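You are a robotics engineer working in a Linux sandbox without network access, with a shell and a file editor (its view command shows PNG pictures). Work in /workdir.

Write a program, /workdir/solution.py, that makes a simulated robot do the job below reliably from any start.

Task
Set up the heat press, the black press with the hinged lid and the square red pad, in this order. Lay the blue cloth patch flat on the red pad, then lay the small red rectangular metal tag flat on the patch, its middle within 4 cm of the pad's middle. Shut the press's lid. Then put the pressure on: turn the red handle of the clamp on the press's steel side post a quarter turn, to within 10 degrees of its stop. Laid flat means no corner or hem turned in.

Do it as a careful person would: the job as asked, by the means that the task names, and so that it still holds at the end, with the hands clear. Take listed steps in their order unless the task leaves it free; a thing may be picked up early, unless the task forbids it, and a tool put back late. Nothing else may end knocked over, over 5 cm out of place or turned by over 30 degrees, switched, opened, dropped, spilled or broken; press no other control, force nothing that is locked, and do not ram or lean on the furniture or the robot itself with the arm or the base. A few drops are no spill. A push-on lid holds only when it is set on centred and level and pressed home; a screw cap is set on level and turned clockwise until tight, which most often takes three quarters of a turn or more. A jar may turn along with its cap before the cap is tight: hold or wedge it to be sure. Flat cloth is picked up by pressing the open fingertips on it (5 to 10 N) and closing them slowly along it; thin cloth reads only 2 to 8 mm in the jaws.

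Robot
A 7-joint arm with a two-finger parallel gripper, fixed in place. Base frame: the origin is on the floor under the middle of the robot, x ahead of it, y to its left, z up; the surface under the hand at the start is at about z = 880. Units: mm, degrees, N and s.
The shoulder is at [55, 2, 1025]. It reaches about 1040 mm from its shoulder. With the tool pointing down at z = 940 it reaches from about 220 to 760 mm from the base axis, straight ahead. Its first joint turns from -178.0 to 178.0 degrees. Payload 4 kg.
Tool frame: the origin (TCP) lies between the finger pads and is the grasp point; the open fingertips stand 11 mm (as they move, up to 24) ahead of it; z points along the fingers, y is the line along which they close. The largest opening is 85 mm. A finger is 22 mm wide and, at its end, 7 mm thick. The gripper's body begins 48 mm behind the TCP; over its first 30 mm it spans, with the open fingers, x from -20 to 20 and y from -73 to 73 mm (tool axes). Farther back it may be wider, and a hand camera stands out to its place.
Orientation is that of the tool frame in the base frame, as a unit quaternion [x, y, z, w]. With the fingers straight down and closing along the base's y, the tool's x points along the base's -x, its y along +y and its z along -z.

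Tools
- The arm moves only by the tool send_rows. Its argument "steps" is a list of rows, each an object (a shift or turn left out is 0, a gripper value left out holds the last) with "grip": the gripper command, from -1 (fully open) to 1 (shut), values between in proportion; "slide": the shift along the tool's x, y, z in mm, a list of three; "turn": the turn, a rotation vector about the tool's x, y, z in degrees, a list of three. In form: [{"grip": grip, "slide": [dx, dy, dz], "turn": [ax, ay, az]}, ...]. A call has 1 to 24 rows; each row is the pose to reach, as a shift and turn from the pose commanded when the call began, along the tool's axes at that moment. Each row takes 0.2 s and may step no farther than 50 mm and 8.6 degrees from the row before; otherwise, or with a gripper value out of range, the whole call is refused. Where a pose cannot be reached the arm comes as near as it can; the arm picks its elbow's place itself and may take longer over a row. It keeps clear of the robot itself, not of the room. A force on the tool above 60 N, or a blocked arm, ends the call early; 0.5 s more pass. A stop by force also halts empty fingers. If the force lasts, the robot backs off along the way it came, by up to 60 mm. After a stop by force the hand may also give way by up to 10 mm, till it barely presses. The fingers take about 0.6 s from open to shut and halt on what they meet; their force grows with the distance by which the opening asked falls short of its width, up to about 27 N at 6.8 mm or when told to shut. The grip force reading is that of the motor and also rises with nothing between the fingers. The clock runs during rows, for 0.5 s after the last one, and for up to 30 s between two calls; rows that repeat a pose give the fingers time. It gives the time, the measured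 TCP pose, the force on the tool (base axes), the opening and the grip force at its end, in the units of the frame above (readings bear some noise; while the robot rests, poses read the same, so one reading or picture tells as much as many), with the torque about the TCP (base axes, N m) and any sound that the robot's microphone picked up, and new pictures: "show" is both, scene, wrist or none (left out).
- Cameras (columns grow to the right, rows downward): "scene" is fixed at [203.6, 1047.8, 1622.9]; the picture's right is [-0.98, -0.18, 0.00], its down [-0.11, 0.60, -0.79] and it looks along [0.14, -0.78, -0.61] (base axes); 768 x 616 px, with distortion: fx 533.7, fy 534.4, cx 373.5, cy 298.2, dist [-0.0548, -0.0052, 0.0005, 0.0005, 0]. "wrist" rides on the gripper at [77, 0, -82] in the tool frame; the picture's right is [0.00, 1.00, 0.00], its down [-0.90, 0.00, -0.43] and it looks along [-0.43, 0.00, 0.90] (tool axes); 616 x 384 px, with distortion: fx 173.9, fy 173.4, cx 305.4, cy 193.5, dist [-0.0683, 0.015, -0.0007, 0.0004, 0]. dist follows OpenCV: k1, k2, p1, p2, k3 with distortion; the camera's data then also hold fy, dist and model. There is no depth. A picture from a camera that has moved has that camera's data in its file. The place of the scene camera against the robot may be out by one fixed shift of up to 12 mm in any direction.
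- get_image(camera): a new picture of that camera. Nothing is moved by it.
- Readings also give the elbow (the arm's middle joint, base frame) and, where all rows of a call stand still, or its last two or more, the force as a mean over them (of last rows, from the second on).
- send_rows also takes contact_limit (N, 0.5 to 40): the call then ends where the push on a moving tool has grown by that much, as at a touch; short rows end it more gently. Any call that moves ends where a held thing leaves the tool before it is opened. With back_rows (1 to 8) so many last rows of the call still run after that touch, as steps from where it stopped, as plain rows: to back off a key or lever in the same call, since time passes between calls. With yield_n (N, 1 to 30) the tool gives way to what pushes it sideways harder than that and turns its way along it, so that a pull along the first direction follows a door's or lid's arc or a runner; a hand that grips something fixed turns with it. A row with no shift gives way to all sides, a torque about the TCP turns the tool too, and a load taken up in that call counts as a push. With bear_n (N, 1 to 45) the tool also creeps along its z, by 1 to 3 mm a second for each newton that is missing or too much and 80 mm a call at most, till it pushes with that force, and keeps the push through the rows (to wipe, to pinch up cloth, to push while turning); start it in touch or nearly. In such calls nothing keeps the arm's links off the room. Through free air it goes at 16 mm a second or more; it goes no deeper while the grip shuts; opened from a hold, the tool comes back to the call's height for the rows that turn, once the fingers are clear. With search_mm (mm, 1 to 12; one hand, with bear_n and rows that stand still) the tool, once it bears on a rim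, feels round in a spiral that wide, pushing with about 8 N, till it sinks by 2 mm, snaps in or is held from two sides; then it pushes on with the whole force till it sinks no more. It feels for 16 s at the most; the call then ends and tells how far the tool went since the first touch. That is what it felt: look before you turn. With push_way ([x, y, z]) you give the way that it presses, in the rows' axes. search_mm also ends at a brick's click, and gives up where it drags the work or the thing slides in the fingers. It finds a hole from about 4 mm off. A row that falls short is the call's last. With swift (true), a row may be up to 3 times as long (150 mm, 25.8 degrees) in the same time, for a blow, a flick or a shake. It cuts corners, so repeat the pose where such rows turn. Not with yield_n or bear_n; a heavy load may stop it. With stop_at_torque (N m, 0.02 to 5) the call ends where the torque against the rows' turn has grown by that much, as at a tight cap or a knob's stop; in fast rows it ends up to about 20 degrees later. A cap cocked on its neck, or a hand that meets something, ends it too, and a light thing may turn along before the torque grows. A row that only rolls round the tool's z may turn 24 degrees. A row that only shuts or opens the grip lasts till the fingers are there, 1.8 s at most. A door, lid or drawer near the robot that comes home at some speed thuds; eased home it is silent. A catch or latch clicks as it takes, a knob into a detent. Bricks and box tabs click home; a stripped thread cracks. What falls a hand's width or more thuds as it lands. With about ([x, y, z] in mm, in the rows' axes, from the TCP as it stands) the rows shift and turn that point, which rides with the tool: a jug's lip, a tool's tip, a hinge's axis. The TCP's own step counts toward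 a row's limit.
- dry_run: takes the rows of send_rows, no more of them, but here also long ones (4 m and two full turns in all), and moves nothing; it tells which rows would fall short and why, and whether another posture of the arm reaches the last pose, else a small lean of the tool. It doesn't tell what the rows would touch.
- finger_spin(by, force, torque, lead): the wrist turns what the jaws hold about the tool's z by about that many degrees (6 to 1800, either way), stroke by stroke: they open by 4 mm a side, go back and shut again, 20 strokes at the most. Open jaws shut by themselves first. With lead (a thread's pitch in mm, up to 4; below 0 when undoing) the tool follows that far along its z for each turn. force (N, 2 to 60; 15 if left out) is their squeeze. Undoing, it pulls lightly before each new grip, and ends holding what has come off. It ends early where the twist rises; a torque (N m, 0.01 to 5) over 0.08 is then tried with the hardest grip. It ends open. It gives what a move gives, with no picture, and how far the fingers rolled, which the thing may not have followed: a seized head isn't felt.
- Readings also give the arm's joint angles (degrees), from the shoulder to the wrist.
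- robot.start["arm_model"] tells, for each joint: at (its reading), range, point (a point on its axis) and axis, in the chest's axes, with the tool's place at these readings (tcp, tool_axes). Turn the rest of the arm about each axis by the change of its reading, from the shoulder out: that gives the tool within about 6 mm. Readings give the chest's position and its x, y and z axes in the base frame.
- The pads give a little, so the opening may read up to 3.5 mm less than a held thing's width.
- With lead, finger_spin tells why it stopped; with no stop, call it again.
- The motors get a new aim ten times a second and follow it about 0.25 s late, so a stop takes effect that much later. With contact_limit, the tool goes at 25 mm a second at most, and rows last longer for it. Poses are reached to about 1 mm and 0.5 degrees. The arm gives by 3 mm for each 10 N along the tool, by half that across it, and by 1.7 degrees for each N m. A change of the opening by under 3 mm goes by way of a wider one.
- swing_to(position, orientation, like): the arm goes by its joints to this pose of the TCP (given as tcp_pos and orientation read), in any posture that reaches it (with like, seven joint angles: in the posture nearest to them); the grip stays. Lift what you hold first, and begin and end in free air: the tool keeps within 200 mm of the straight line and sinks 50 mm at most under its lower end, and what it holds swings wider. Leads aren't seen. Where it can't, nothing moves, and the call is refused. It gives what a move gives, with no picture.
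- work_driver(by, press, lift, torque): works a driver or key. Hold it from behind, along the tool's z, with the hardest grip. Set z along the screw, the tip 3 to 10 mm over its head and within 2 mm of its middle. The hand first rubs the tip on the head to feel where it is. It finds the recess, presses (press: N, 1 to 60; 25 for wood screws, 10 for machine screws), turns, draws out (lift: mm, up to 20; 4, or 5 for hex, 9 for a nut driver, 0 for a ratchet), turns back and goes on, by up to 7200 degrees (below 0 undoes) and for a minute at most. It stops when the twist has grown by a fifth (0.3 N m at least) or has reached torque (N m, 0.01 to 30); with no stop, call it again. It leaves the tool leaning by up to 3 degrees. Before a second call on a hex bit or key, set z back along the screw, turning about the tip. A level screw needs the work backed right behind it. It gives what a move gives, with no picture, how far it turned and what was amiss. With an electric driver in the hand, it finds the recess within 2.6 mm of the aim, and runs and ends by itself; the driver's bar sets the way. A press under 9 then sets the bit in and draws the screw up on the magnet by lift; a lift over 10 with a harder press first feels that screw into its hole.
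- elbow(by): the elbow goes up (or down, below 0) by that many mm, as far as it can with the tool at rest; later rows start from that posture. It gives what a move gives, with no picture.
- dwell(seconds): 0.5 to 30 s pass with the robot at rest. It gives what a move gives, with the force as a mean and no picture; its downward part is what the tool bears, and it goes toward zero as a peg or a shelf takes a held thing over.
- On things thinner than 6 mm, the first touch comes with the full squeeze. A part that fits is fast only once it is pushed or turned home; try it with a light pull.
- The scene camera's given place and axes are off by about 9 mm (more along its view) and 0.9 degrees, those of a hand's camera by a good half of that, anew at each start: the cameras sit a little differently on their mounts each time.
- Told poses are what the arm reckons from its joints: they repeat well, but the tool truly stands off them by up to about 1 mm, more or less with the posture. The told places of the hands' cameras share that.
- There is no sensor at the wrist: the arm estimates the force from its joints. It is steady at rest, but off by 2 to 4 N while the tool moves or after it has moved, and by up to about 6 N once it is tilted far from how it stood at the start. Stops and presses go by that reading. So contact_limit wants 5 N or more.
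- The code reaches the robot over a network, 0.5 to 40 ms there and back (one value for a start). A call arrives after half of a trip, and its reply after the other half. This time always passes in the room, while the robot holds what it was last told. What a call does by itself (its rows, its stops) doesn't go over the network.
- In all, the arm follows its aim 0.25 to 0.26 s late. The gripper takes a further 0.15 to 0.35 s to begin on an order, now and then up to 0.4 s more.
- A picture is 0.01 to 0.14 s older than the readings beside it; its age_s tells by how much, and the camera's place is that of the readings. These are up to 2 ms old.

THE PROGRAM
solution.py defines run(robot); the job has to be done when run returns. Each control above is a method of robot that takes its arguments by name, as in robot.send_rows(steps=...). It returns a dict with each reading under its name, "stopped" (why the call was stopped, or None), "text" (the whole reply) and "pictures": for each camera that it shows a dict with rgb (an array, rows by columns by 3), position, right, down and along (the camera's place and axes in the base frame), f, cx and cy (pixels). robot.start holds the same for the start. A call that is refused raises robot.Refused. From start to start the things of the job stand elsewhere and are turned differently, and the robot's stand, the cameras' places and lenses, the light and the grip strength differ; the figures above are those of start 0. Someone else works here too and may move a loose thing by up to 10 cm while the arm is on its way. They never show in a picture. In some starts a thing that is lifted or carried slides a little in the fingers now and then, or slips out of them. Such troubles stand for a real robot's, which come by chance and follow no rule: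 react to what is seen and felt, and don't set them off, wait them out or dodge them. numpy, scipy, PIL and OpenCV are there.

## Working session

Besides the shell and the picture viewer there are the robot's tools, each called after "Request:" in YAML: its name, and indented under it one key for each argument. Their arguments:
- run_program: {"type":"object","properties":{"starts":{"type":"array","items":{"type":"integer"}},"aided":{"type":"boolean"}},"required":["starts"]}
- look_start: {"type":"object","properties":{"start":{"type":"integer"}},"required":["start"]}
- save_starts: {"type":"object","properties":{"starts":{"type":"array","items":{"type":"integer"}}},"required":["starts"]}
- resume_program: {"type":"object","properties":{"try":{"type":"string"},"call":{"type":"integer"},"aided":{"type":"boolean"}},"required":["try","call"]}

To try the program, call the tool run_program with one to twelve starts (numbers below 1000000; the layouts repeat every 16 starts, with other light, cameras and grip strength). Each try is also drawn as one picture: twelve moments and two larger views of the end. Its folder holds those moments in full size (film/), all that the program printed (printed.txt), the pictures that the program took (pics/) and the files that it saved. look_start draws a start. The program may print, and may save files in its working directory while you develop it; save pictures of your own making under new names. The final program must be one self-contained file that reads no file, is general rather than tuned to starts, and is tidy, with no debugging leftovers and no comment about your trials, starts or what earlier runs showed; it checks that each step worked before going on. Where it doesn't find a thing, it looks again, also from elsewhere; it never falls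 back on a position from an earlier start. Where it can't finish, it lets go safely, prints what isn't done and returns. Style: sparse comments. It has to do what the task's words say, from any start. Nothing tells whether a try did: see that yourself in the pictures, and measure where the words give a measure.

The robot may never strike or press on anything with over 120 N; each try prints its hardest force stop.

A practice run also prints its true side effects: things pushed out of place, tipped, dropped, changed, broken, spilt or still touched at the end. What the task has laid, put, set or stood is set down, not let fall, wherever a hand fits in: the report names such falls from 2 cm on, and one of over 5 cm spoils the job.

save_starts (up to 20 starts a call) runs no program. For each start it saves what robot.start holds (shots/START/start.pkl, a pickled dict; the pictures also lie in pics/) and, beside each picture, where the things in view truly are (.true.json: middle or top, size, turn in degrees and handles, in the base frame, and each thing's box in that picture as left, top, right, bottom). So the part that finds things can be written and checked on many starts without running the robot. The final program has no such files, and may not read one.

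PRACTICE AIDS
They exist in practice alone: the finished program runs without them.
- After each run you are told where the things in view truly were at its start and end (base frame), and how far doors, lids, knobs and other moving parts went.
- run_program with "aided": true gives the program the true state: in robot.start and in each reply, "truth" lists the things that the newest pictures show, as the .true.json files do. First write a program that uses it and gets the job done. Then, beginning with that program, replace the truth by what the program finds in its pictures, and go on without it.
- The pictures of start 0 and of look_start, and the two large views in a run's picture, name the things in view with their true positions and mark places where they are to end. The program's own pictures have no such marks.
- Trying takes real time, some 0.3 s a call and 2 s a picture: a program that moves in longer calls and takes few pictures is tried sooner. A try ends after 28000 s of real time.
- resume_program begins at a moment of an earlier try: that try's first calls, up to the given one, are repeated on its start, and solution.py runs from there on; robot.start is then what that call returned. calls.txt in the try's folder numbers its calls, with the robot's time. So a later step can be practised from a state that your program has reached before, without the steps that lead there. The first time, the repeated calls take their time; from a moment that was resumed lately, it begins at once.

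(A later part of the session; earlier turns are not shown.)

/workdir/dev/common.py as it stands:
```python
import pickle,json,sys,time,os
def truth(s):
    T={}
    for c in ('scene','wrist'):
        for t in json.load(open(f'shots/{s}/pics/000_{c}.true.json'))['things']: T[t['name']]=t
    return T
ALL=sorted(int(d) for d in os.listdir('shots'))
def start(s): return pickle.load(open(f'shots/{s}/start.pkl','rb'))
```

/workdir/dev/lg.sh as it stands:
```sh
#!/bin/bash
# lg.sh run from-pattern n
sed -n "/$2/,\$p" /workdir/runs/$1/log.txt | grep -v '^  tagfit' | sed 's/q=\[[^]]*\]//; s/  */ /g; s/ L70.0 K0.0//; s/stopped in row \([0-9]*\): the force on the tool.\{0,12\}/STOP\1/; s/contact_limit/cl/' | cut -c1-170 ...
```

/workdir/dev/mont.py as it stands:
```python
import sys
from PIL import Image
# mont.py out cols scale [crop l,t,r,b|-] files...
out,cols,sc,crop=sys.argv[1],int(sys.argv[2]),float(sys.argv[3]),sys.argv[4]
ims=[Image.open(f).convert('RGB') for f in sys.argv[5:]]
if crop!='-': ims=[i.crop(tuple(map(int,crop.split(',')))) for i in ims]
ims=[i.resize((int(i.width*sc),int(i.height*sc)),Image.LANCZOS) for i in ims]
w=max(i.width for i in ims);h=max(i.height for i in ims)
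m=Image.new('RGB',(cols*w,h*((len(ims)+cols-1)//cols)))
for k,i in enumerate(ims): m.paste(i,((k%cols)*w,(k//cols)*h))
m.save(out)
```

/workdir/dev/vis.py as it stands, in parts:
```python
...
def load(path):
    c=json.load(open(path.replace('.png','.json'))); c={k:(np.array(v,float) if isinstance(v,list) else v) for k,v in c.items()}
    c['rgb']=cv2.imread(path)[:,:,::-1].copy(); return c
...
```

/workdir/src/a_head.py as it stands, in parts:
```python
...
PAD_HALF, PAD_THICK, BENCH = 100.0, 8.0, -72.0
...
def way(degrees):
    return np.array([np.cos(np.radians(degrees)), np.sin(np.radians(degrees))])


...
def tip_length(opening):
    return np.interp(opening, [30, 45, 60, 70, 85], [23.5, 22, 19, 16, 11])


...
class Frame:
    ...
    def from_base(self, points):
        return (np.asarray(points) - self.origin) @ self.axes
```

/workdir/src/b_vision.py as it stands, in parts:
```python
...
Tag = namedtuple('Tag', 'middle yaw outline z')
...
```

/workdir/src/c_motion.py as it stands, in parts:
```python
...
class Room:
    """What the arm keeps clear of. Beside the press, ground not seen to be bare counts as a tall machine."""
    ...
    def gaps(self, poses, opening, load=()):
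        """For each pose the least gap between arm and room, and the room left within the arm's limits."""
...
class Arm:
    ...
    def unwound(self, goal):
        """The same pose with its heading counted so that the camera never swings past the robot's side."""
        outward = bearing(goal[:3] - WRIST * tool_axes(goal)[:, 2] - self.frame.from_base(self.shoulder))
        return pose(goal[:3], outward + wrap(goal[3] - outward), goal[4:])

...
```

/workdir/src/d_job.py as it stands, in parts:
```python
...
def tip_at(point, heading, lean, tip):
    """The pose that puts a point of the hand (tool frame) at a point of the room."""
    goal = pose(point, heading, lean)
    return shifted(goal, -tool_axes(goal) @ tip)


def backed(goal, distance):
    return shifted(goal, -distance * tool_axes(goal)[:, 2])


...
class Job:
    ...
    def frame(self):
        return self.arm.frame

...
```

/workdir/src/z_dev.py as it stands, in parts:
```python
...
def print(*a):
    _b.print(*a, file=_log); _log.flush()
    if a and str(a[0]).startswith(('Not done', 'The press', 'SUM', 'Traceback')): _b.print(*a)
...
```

View /workdir/pics/a.png

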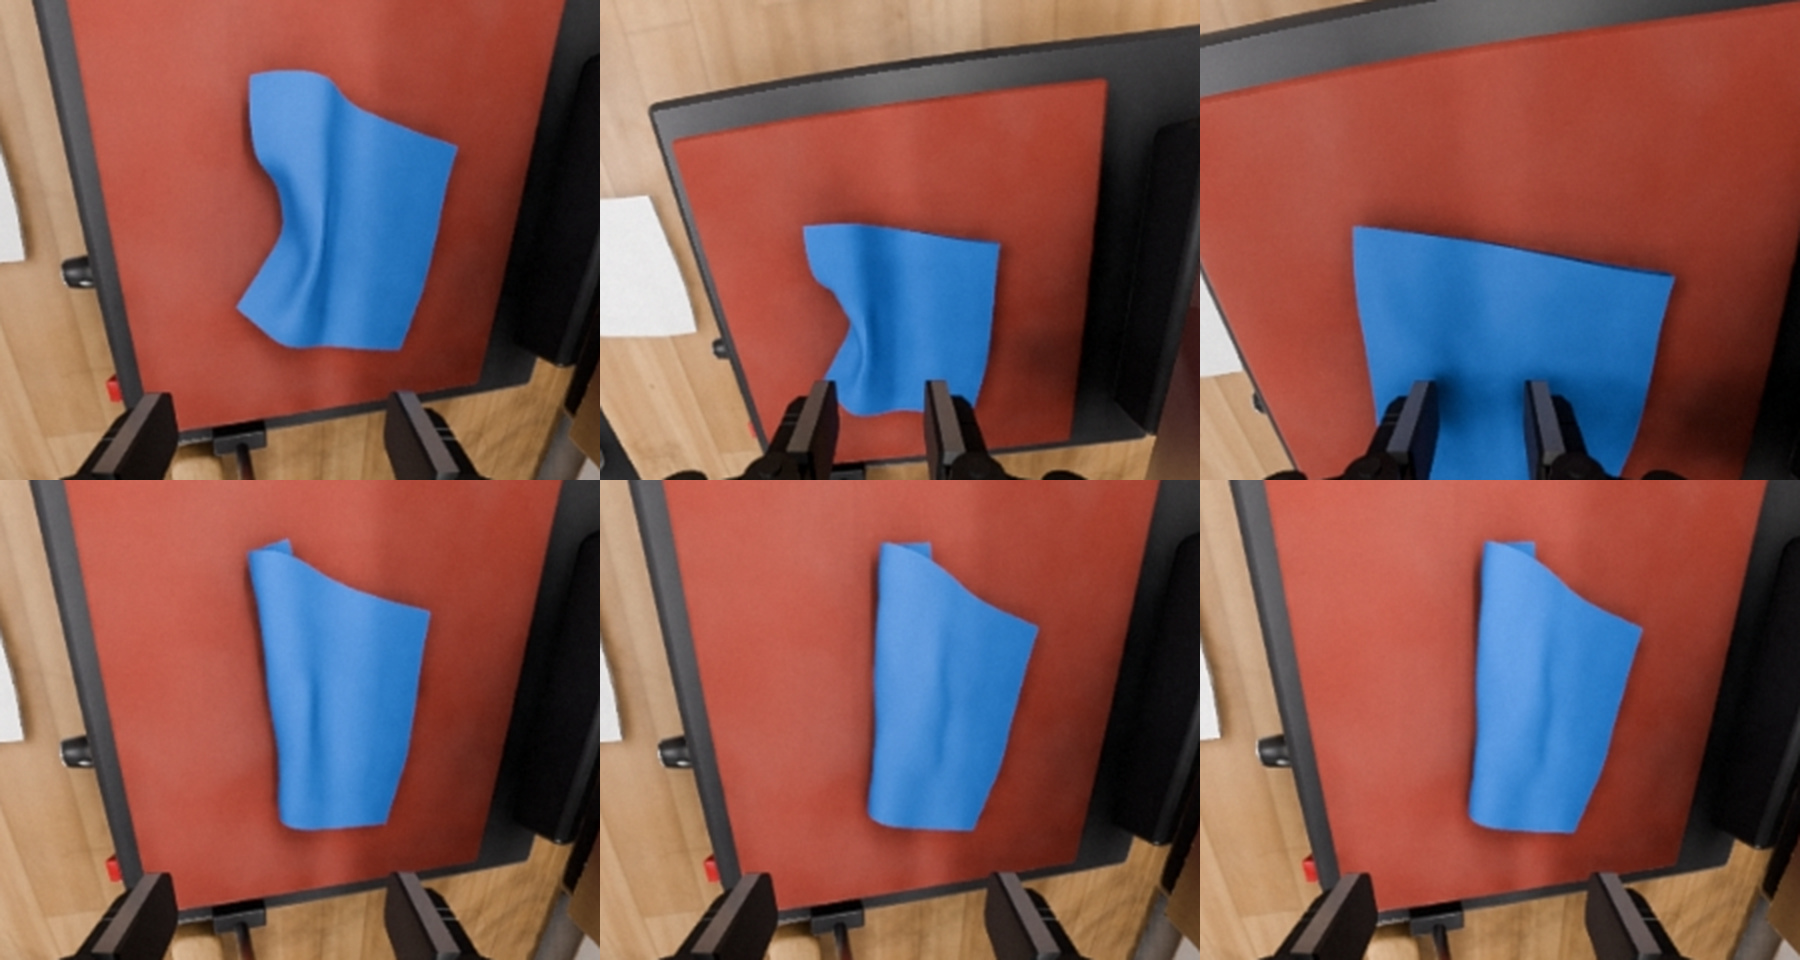

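```bash
cd /workdir && dev/lg.sh 019_start22 'SUM tag err' 64 | grep -v 'pic \|^SUM\|still 24' | cut -c1-150 | sed 's/C\[[^]]*\]1.0 //; s/array//g'; grep "^  grasp" runs/019_start22/log.txt | sed 's/array//g' | cut -c1-110 | tail -9; python3 dev/mont.py pics/a.png 2 1 - runs/019_start22/film/$(ls runs/019_start22/film | sed -n 8p) runs/019_start22/room.png
```

```text
[34] send_6 t=67 p=[551 492 914] F=[-1 0 0] o=43.9 T[37,178,-71]y-88t0
 still 0 21 24
[36] send_3 t=69 p=[551 492 914] F=[ 0 -1 1] o=55.9 T[38,174,-71]y-88t0
[37] send_3 t=70 p=[552 480 957] F=[ 1 -1 0] o=55.9 
[38] send_2 {'cl': 15} t=72 p=[552 471 997] F=[ 0 -1 -1] o=55.9 
travel [-36. 216. 78. -30. 0. 0.] 18 gap,spare [30, 21]
[40] send_18 t=77 p=[ 499 447 1031] F=[0 0 0] o=55.9 
 grasp 12.5 0.4 [ 42. 173. -50. 182. 19. 1.] -19 68.0 (([-7.5]), ([118.9]))
travel [ 14. 172. 30. 182. 19. 1.] 39 gap,spare [32, 41]
[42] send_24 t=83 p=[ 404 418 1030] F=[1 0 0] o=68.1 
[43] send_15 t=86 p=[549 404 983] F=[ 0 0 -1] o=68.1 
[45] send_5 {'cl': 12} t=90 p=[571 408 918] F=[-2 0 9] o=68.4 
[47] send_14 {'cl': 5.0} t=92 p=[572 408 919] F=[0 0 1] o=68.1 STOP3T[38,174,-71]y-88t0 L69.9 K0.0
 touch [-0.8 0.8 16.3 -0.4 0.3 -0.6]
[48] send_3 t=94 p=[572 408 918] F=[0 2 3] o=48.4 
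[49] send_3 t=95 p=[571 409 920] F=[-1 3 3] o=60.1 
[50] send_3 t=96 p=[558 407 960] F=[0 0 0] o=60.3 
[51] send_2 {'cl': 15} t=98 p=[544 406 999] F=[ 1 -1 -1] o=60.3 
travel [ 21. 174. 78. 180. 0. 0.] 3 gap,spare [31, 8]
[53] send_3 t=100 p=[ 556 406 1031] F=[0 0 0] o=60.3 
 grasp 20.1 0.4 [ 38. 175. -50. 183. 19. 1.] -19 74.0 (([-7.6]), ([115.9]))
travel [ 11. 173. 30. 183. 19. 1.] 3 gap,spare [37, 43]
[55] send_3 t=102 p=[545 406 983] F=[ 0 -1 1] o=74.4 
[57] send_6 {'cl': 12} t=106 p=[570 407 919] F=[1 1 2] o=74.4 STOP6
[58] send_3 t=107 p=[570 407 920] F=[1 2 2] o=74.4 T[38,174,-71]y-88t0 L69.8 K0.0
[59] send_3 t=108 p=[555 405 962] F=[ 1 -1 -1] o=74.4 
[60] send_2 {'cl': 15} t=111 p=[541 404 999] F=[1 0 0] o=74.4 
travel [ 21. 174. 78. 180. 0. 0.] 3 gap,spare [31, 8]
[62] send_3 t=112 p=[ 555 407 1030] F=[1 0 1] o=74.4 
 grasp 18.3 7.1 [ 34. 174. -51. 3. 29. 2.] 29 68.0 (([-8.6]), ([111.6]))
travel [ -7. 172. 24. 3. 29. 2.] 37 gap,spare [36, 28]
[64] send_24 t=119 p=[ 404 404 1030] F=[ 0 -1 0] o=68.4 
[65] send_13 t=122 p=[529 405 978] F=[0 0 1] o=68.4 
[67] send_6 {'cl': 12} t=126 p=[565 406 923] F=[-1 0 2] o=68.4 STOP6
[68] send_3 t=127 p=[564 405 922] F=[0 2 4] o=74.1 
[69] send_3 t=128 p=[542 404 961] F=[2 0 0] o=74.4 
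[70] send_2 {'cl': 15} t=131 p=[522 403 996] F=[ 1 0 -1] o=74.4 
travel [-46. 174. 78. 0. 0. 0.] 5 gap,spare [27, 53]
[72] send_5 t=132 p=[ 489 406 1031] F=[ 1 -2 0] o=74.4 
 grasp 28.3 0.4 [ 41. 174. -50. 182. 19. 1.] -19 74.0 (([-8.4]), ([119.3]))
travel [ 13. 173. 30. 182. 19. 1.] 35 gap,spare [40, 72]
[74] send_24 t=138 p=[ 405 405 1031] F=[-1 -1 0] o=74.4 
[75] send_11 t=141 p=[547 406 983] F=[0 0 1] o=74.4 
[77] send_6 {'cl': 12} t=145 p=[571 408 919] F=[1 2 2] o=74.4 STOP6
  grasp 18.3 7.1 [ 34. 174. -51.   3.  29.   2.] 29 68.0 (([-8.6]), ([111.6]))
  grasp 28.3 0.4 [ 41. 174. -50. 182.  19.   1.] -19 74.0 (([-8.4]), ([119.3]))
  grasp 26.8 7.1 [ 35. 174. -51.   3.  29.   2.] 29 68.0 (([-9.1]), ([111.5]))
  grasp 36.6 0.4 [ 41. 173. -50. 183.  19.   1.] -19 68.0 (([-7.8]), ([114.4]))
  grasp 33.8 7.1 [ 35. 175. -51.   3.  29.   2.] 29 68.0 (([-8.1]), ([111.9]))
  grasp 44.5 0.4 [ 40. 173. -50. 182.  19.   1.] -19 68.0 (([-7.7]), ([119.4]))
  grasp 41.8 7.1 [ 34. 175. -51.   3.  29.   2.] 29 68.0 (([-8.1]), ([111.8]))
  grasp 52.5 0.4 [ 41. 173. -50. 182.  19.   1.] -19 68.0 (([-7.6]), ([119.2]))
  grasp 50.8 7.1 [ 35. 174. -51.   3.  29.   2.] 29 68.0 (([-9.1]), ([111.5]))
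```

View /workdir/pics/a.png

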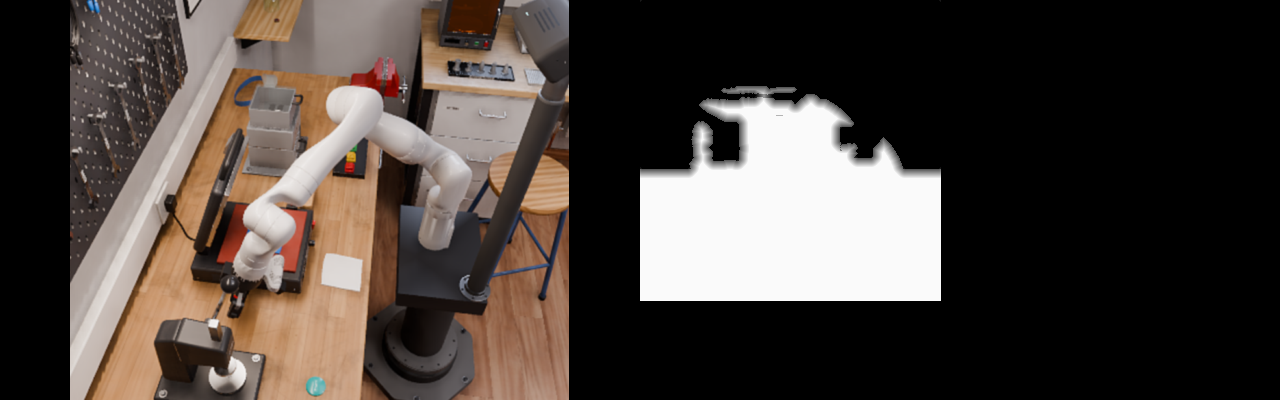

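```bash
cd /workdir && cat > dev/plan.py <<'E'
exec(open('dev/common.py').read()+''.join(l for n in ('a_head','b_vision','c_motion','d_job') for l in open(f'src/{n}.py') if '#D' not in l))
np.set_printoptions(precision=1, suppress=True, linewidth=200)
class FakeRobot:
    def __init__(s,st): s.start=st
class Wood:
    on_hand=True
    def sample(s,p): return np.ones(p.shape)*np.float32([200,160,120]), np.ones(p.shape[:-1],bool)
def job_for(layout, run):
    job=Job(FakeRobot(start(layout))); p=truth(layout)['heat press pad']; job.arm.frame=Frame(p['top'],p['yaw']+90)
    room=job.arm.room=Room(job.frame.from_base(job.arm.shoulder))
    im=cv2.imread(f'runs/{run}/room.png',0)[::-1,::-1].astype(float)
    machines=(im==0); room.to_machines=ndimage.distance_transform_edt(~machines)*room.STEP
    return job
def mk(u,v,yaw,z=BENCH): return Tag(np.array([u,v],float),yaw,None,z)
E
cat > /tmp/p1.py <<'E'
exec(open('dev/plan.py').read())
job=job_for(6,'019_start22'); room=job.room
print('machines v-min by u:',[(u,int(room.ground[0,:,1][(room.to_machines[(u+900)//6]==0)&(room.ground[0,:,1]>130)].min())) for u in range(-100,260,30)])
tag=mk(38,174,-88)
for q in range(4):
  for lean in (14,24,35,-14,-24,-35):
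    heading,span=tag.yaw+90*q,(30,60)[q%2]; side=np.sign(lean)
    g=job.arm.unwound(tip_at(np.append(tag.middle,-71),heading,lean*way(heading),np.array([-8*side,0,tip_length(span)])))
    print(q,lean,g.round(),np.round(room.gaps(np.array([g,backed(g,85)]),span+8)).tolist())
E
python3 /tmp/p1.py; python3 - <<'E'
import json
for s in (6,):
  for t in json.load(open(f'/workdir/shots/{s}/pics/000_scene.true.json'))['things']:
    if 'badge' in t['name']: print(t)
E
```

```text
machines v-min by u: [(-100, 612), (-70, 606), (-40, 312), (-10, 312), (20, 306), (50, 312), (80, 312), (110, 312), (140, 312), (170, 324), (200, 444), (230, 504)]
0 14 [ 38. 172. -46. -88.   0. -14.] [[9.0, 2.0], [0.0, -37.0]]
0 24 [ 38. 176. -46. -88.   1. -24.] [[-42.0, -44.0], [-32.0, -76.0]]
0 35 [ 38. 181. -47. -88.   1. -35.] [[-54.0, -54.0], [-65.0, -115.0]]
0 -14 [ 38. 176. -46. -88.  -0.  14.] [[-49.0, -37.0], [82.0, 63.0]]
0 -24 [ 38. 172. -46. -88.  -1.  24.] [[-55.0, -44.0], [112.0, 100.0]]
0 -35 [ 38. 167. -47. -88.  -1.  35.] [[-46.0, -56.0], [141.0, 135.0]]
1 14 [ 41. 174. -51.   2.  14.   0.] [[-6.0, 21.0], [100.0, 86.0]]
1 24 [ 38. 174. -50.   2.  24.   1.] [[-8.0, 40.0], [134.0, 140.0]]
1 35 [ 34. 174. -51.   2.  35.   1.] [[-9.0, 34.0], [97.0, 127.0]]
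1 -14 [ 35. 174. -51.   2. -14.  -0.] [[-24.0, -5.0], [-14.0, -53.0]]
1 -24 [ 38. 174. -50.   2. -24.  -1.] [[-31.0, -43.0], [-54.0, -103.0]]
1 -35 [ 42. 174. -51.   2. -35.  -1.] [[-56.0, -43.0], [-96.0, -152.0]]
2 14 [ 38. 176. -46.  92.  -0.  14.] [[-49.0, -37.0], [82.0, 63.0]]
2 24 [ 38. 172. -46.  92.  -1.  24.] [[-55.0, -44.0], [112.0, 100.0]]
2 35 [ 38. 167. -47.  92.  -1.  35.] [[-46.0, -56.0], [141.0, 135.0]]
2 -14 [ 38. 172. -46.  92.   0. -14.] [[4.0, -14.0], [0.0, -37.0]]
2 -24 [ 38. 176. -46.  92.   1. -24.] [[-42.0, -44.0], [-32.0, -76.0]]
2 -35 [ 38. 181. -47.  92.   1. -35.] [[-54.0, -54.0], [-65.0, -115.0]]
3 14 [ 35. 174. -51. 182. -14.  -0.] [[-24.0, -5.0], [-14.0, -53.0]]
3 24 [ 38. 174. -50. 182. -24.  -1.] [[-31.0, -43.0], [-54.0, -103.0]]
3 35 [ 42. 174. -51. 182. -35.  -1.] [[-56.0, -43.0], [-96.0, -152.0]]
3 -14 [ 41. 174. -51. 182.  14.   0.] [[-6.0, 44.0], [98.0, 86.0]]
3 -24 [ 38. 174. -50. 182.  24.   1.] [[-8.0, 40.0], [134.0, 140.0]]
3 -35 [ 34. 174. -51. 182.  35.   1.] [[-9.0, 34.0], [97.0, 127.0]]
```

```bash
cd /workdir && ls && wc -l src/*.py && cat src/a_head.py && cat src/c_motion.py
```

```text
dev
info.py
pics
runs
shots
solution.py
src
start0
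   97 src/a_head.py
  272 src/b_vision.py
  175 src/c_motion.py
  399 src/d_job.py
   51 src/z_dev.py
  994 total
"""Sets up the heat press: patch on the pad, tag on the patch, lid shut, clamp on.

Plans are made in the press frame: origin in the middle of the pad's top, u towards the hinge,
v to the left, z up. A hand pose is [u, v, z, heading, lean_u, lean_v]: the heading is the side
on which the hand's camera stands out, the lean how far the fingers point off the vertical.
"""
from collections import namedtuple
from itertools import chain, product

import cv2
import numpy as np
from scipy import ndimage
from scipy.optimize import least_squares
from scipy.spatial.transform import Rotation

UP = np.array([0.0, 0.0, 1.0])

# The press and the tag (mm, degrees).
PAD_HALF, PAD_THICK, BENCH = 100.0, 8.0, -72.0
HINGE, LID_OPEN = np.array([143.0, 0.0, 23.0]), 70.0
BAR, BAR_THICK = np.array([-287.8, 0.0, 4.5]), 16.0
POST, GRIP_RADIUS, GRIP_THICK = np.array([-55.0, -116.0, 63.0]), 75.0, 18.0
BODY_BOXES = [((-120, -113, BENCH), (165, 113, -10)), ((-100, -100, -10), (100, 100, 0)),
              ((110, -80, -10), (160, 80, 40)), ((-67, -128, -10), (-43, -104, 103))]
LID_BOXES = [((-248, -104, -22), (-15, 104, 25)), ((-298, -64, -6), (-248, 64, 15))]
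CLAMP_BOXES = [((-50, -8, -21), (0, 8, 9)), ((-10, -102, -10), (10, 0, 10))]
TAG_LENGTH, TAG_WIDTH, TAG_THICK = 60.0, 30.0, 2.0

# The arm, and the hand as spheres (x, y, z, radius) in the tool frame.
UPPER_ARM, FOREARM, WRIST, JAWS = 420.8, 314.4, 310.0, 85.0
HAND = np.array([(0, 0, -70, 38), (0, 0, -105, 42), (0, 0, -145, 42), (0, 0, -185, 42),
                 (0, 0, -225, 42), (0, 0, -265, 44), (0, 0, -WRIST, 54), (-38, 0, -112, 26),
                 (55, 0, -105, 20), (86, 0, -106, 26), (56, 24, -160, 28), (56, -24, -160, 28)], float)
CLEAR_ROWS = 0.56


class Unfinished(Exception):
    """A step could not be done."""


def turn(axis, degrees):
    return Rotation.from_euler(axis, degrees, degrees=True).as_matrix()


def way(degrees):
    return np.array([np.cos(np.radians(degrees)), np.sin(np.radians(degrees))])


def bearing(vector):
    vector = np.asarray(vector)
    return np.degrees(np.arctan2(vector[..., 1], vector[..., 0]))


def wrap(degrees, period=360.0):
    return (degrees + period / 2) % period - period / 2


def length(vectors):
    return np.linalg.norm(vectors, axis=-1)


def pose(point, heading, lean=(0.0, 0.0)):
    return np.array([*point, heading, *lean], float)


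def shifted(start, offset):
    return start + np.array([*offset, 0.0, 0.0, 0.0])


def tool_axes(poses):
    lean = np.stack([poses[..., 5], -poses[..., 4], 0 * poses[..., 4]], -1)
    heading = poses[..., 3, None] * UP
    rotation = Rotation.from_rotvec(lean, degrees=True) * Rotation.from_rotvec(heading, degrees=True)
    return rotation.as_matrix() * [1, -1, -1]


def tip_length(opening):
    return np.interp(opening, [30, 45, 60, 70, 85], [23.5, 22, 19, 16, 11])


def grid(middle, half, z, step):
    """Points of a level square; the first index runs along u, the second along v."""
    ticks = np.arange(-half, half + step / 2, step)
    return np.stack(np.meshgrid(middle[0] + ticks, middle[1] + ticks, [z], indexing='ij'), -1)[:, :, 0]


class Frame:
    def __init__(self, origin, yaw):
        self.origin, self.yaw, self.axes = np.array(origin, float), yaw, turn('z', yaw)

    def to_base(self, points):
        return np.asarray(points) @ self.axes.T + self.origin

    def from_base(self, points):
        return (np.asarray(points) - self.origin) @ self.axes


# Moving

GATES = [(-180, 0)] + [(u, side * v) for u, v in ((-180, 90), (-165, 160), (-110, 180), (-50, 180)) for side in (1, -1)]


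def box_distance(points, boxes):
    low, high = np.moveaxis(np.array(boxes, float), 1, 0)
    beyond = np.maximum(low - points[..., None, :], points[..., None, :] - high)
    return (length(beyond.clip(0)) + beyond.max(-1).clip(None, 0)).min(-1)


class Room:
    """What the arm keeps clear of. Beside the press, ground not seen to be bare counts as a tall machine."""
    STEP, TALL = 6.0, BENCH + 370

    def __init__(self, shoulder):
        self.shoulder, self.lid, self.clamp = shoulder, LID_OPEN, 0.0
        self.ground = grid((0, 0), 900, BENCH, self.STEP)
        self.bare = (self.ground[..., 0] < -110) | over_press(self.ground, 45)
        self.to_machines = ndimage.distance_transform_edt(self.bare) * self.STEP

    def learn(self, view, frame):
        rgb, _ = view.sample(frame.to_base(self.ground))
        wood = is_wood(rgb)
        near = length(self.ground[..., :2] - frame.from_base(view.camera()[0])[:2]) < 450
        if (wood & near).any():
            wood &= warmth(rgb) > 0.55 * np.median(warmth(rgb)[wood & near])
        self.bare |= ndimage.binary_opening((wood | is_red(rgb) | is_blue(rgb)) & near, iterations=2)
        machines = ndimage.binary_opening(~self.bare, iterations=2)
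        self.to_machines = ndimage.distance_transform_edt(~machines) * self.STEP

    def arm_shape(self, poses):
        """Tool axes, wrist and (raised) elbow, and how far the poses are within the arm's limits."""
        axes = tool_axes(poses)
        wrist = poses[:, :3] - WRIST * axes[:, :, 2]
        reach = length(wrist - self.shoulder)[:, None]
        out = (wrist - self.shoulder) / reach
        up = UP - out * out[:, 2:]
        along = np.minimum((UPPER_ARM ** 2 - FOREARM ** 2 + reach ** 2) / (2 * reach), UPPER_ARM)
        elbow = self.shoulder + out * along + up / length(up)[:, None] * np.sqrt(UPPER_ARM ** 2 - along ** 2)
        forearm = np.einsum('ni,nij->nj', wrist - elbow, axes)
        bend = np.degrees(np.arctan2(length(forearm[:, :2]), forearm[:, 2]))
        spare = np.min([724 - reach[:, 0], reach[:, 0] - 280, 4 * (112 - bend), 4 * (bend - 12),
                        4 * (160 - np.abs(bearing(forearm)))], axis=0)
        return axes, wrist, elbow, spare

    def gaps(self, poses, opening, load=()):
        """For each pose the least gap between arm and room, and the room left within the arm's limits."""
        axes, wrist, elbow, spare = self.arm_shape(poses)
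        half = opening / 2
        jaws = [(0, side * y, z, radius) for side in (-1, 1)
                for y, z, radius in ((half + 2, 8, 12), (half + 8, -18, 15), (half / 2 + 30, -50, 22))]
        spheres = np.vstack([HAND, jaws, *load])
        points = poses[:, None, :3] + np.einsum('nij,sj->nsi', axes, spheres[:, :3])
        forearm = wrist[:, None] + (elbow - wrist)[:, None] * np.linspace(0.15, 1, 7)[:, None]
        points, radii = np.hstack([points, forearm]), np.append(spheres[:, 3], [48] * 7)
        cells = np.round((points[..., :2] - self.ground[0, 0, :2]) / self.STEP).astype(int)
        cells = cells.clip(0, len(self.ground) - 1)
        machines = np.hypot(self.to_machines[cells[..., 0], cells[..., 1]], (points[..., 2] - self.TALL).clip(0))
        low = np.minimum(box_distance(points, BODY_BOXES), points[..., 2] - BENCH)
        low[:, :len(spheres)] += np.where(spheres[:, 2] > -30, 14, 0)
        distance = np.min([machines, low, box_distance((points - HINGE) @ turn('y', self.lid), LID_BOXES),
                           box_distance((points - POST) @ turn('z', -self.clamp), CLAMP_BOXES)], axis=0)
        return (distance - radii).min(1), spare

    def risk(self, poses, opening, load=()):
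        gap, spare = self.gaps(np.atleast_2d(poses), opening, load)
        return ((36 - gap).clip(0) / 12) ** 2 + (-gap).clip(0) + (spare < 0) * (60 - spare)


class Arm:
    def __init__(self, robot, frame):
        self.robot, self.frame, self.reading = robot, frame, robot.start
        self.shoulder = np.array(robot.start['chest position']) + np.array(
            robot.start['arm_model']['point'][1]) @ np.array(robot.start['chest axes'])
        self.room, self.load = None, ()

    @property
    def opening(self):
        return self.reading['opening']

    @property
    def axes(self):
        return self.frame.axes.T @ Rotation.from_quat(self.reading['orientation']).as_matrix()

    @property
    def pose(self):
        axes = self.axes
        lean = way(bearing(axes[:, 2])) * np.degrees(np.arccos(np.clip(-axes[2, 2], -1, 1)))
        upright = Rotation.from_rotvec([-lean[1], lean[0], 0], degrees=True).apply(axes[:, 0])
        return self.unwound(pose(self.frame.from_base(self.reading['tcp_pos']), bearing(upright), lean))

    def unwound(self, goal):
        """The same pose with its heading counted so that the camera never swings past the robot's side."""
        outward = bearing(goal[:3] - WRIST * tool_axes(goal)[:, 2] - self.frame.from_base(self.shoulder))
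        return pose(goal[:3], outward + wrap(goal[3] - outward), goal[4:])

    @staticmethod
    def grip(opening):
        return {} if opening is None else {'grip': float(np.clip(1 - 2 * opening / JAWS, -1, 1))}

    def send(self, poses, opening=None, contact_limit=None):
        """Runs one row for each pose. Tells whether the arm went through without a stop."""
        options = {'contact_limit': contact_limit} if contact_limit else {}
        for first in range(0, len(poses), 24):
            here, axes = self.pose[:3], self.axes
            rows = [{'slide': ((goal[:3] - here) @ axes).tolist(),
                     'turn': Rotation.from_matrix(axes.T @ tool_axes(goal)).as_rotvec(degrees=True).tolist(),
                     **self.grip(opening)} for goal in poses[first:first + 24]]
            self.reading = self.robot.send_rows(steps=rows, **options)
            if self.reading['stopped']:
                return False
        return True

    def jaws(self, *openings, **options):
        self.reading = self.robot.send_rows(steps=[self.grip(opening) for opening in openings], **options)

    @staticmethod
    def between(stations, step):
        poses = [stations[0]]
        for start, goal in zip(stations, stations[1:]):
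            change = goal - start
            count = int(np.ceil(max(length(change[:3]) / step, (abs(change[3]) + length(change[4:])) / 7.5) - 0.01))
            poses += [start + change * (index + 1) / count for index in range(count)]
        return np.array(poses[1:] or [stations[-1]])

    def line(self, *goals, step=25.0, contact_limit=None):
        return self.send(self.between([self.pose, *map(self.unwound, goals)], step), contact_limit=contact_limit)

    def route(self, start, goal, opening, low):
        """Stations of the safest short way. A low way changes height only beside the press."""
        def price(stations):
            poses = self.between(stations, 25)
            height = poses[:, 2] - np.where(over_press(poses), 0, BENCH)
            return (0.25 + self.room.risk(poses, opening, self.load) + low * (height - 60).clip(0) / 15).sum()

        top, routes = max(start[2], goal[2]), [[start, goal]]
        for height, front in product((top, top + 45, top + 110), (np.inf, -130, -190, -250)):
            raised = [pose((*end[:2], height), end[3], end[4:]) for end in (start, goal)]
            ahead = [pose((min(end[0], front), *end[1:3]), end[3], end[4:]) for end in raised]
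            routes += [[start, *ahead, goal], [start, raised[0], *ahead, raised[1], goal]]
        for gate, hand in product(GATES if low else (), (start, (start + goal) / 2, goal)):
            routes.append([start, *(pose((*gate, end[2]), hand[3], hand[4:]) for end in (start, goal)), goal])
        return min(routes, key=price)

    def travel(self, goal, opening=None, step=36.0, low=False):
        """Goes to a pose round the obstacles, feeling its way where the room is tight."""
        width = max(self.opening, opening or 0)
        poses = self.between(self.route(self.pose, self.unwound(goal), width, low), step)
        tight = self.room.gaps(poses, width, self.load)[0] < 10
        print('travel', goal.round(), len(poses), 'gap,spare', [round(x.min()) for x in self.room.gaps(poses, width, self.load)])  #D
        if low: print('  stations', [s.round().astype(int).tolist() for s in self.route(self.pose, self.unwound(goal), width, low)])  #D
        cuts = np.flatnonzero(np.diff(tight)) + 1
        for part, careful in zip(np.split(poses, cuts), np.split(tight, cuts)):
            if not self.send(part, opening, 14 if careful[0] else None):
                return False
        return length(self.pose[:3] - goal[:3]) < 15

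    def touch_down(self, goal, force=5.0):
        """Sinks gently to a pose. Tells whether something was felt on the way."""
        return not self.line(goal, step=2.0, contact_limit=force)

    def rise(self, height):
        return self.line(shifted(self.pose, height * UP), step=15)

    def swing(self, goal):
        """Takes the posture with the elbow up, which leaves the wrist free to turn either way."""
        place = self.frame.to_base(goal[:3])
        outward = float(bearing(place - self.shoulder))
        self.reading = self.robot.swing_to(
            position=place.tolist(),
            orientation=Rotation.from_matrix(self.frame.axes @ tool_axes(goal)).as_quat().tolist(),
            like=[outward, 0, 0, 90, 0, 90, float(wrap(goal[3] + self.frame.yaw - outward))])
```

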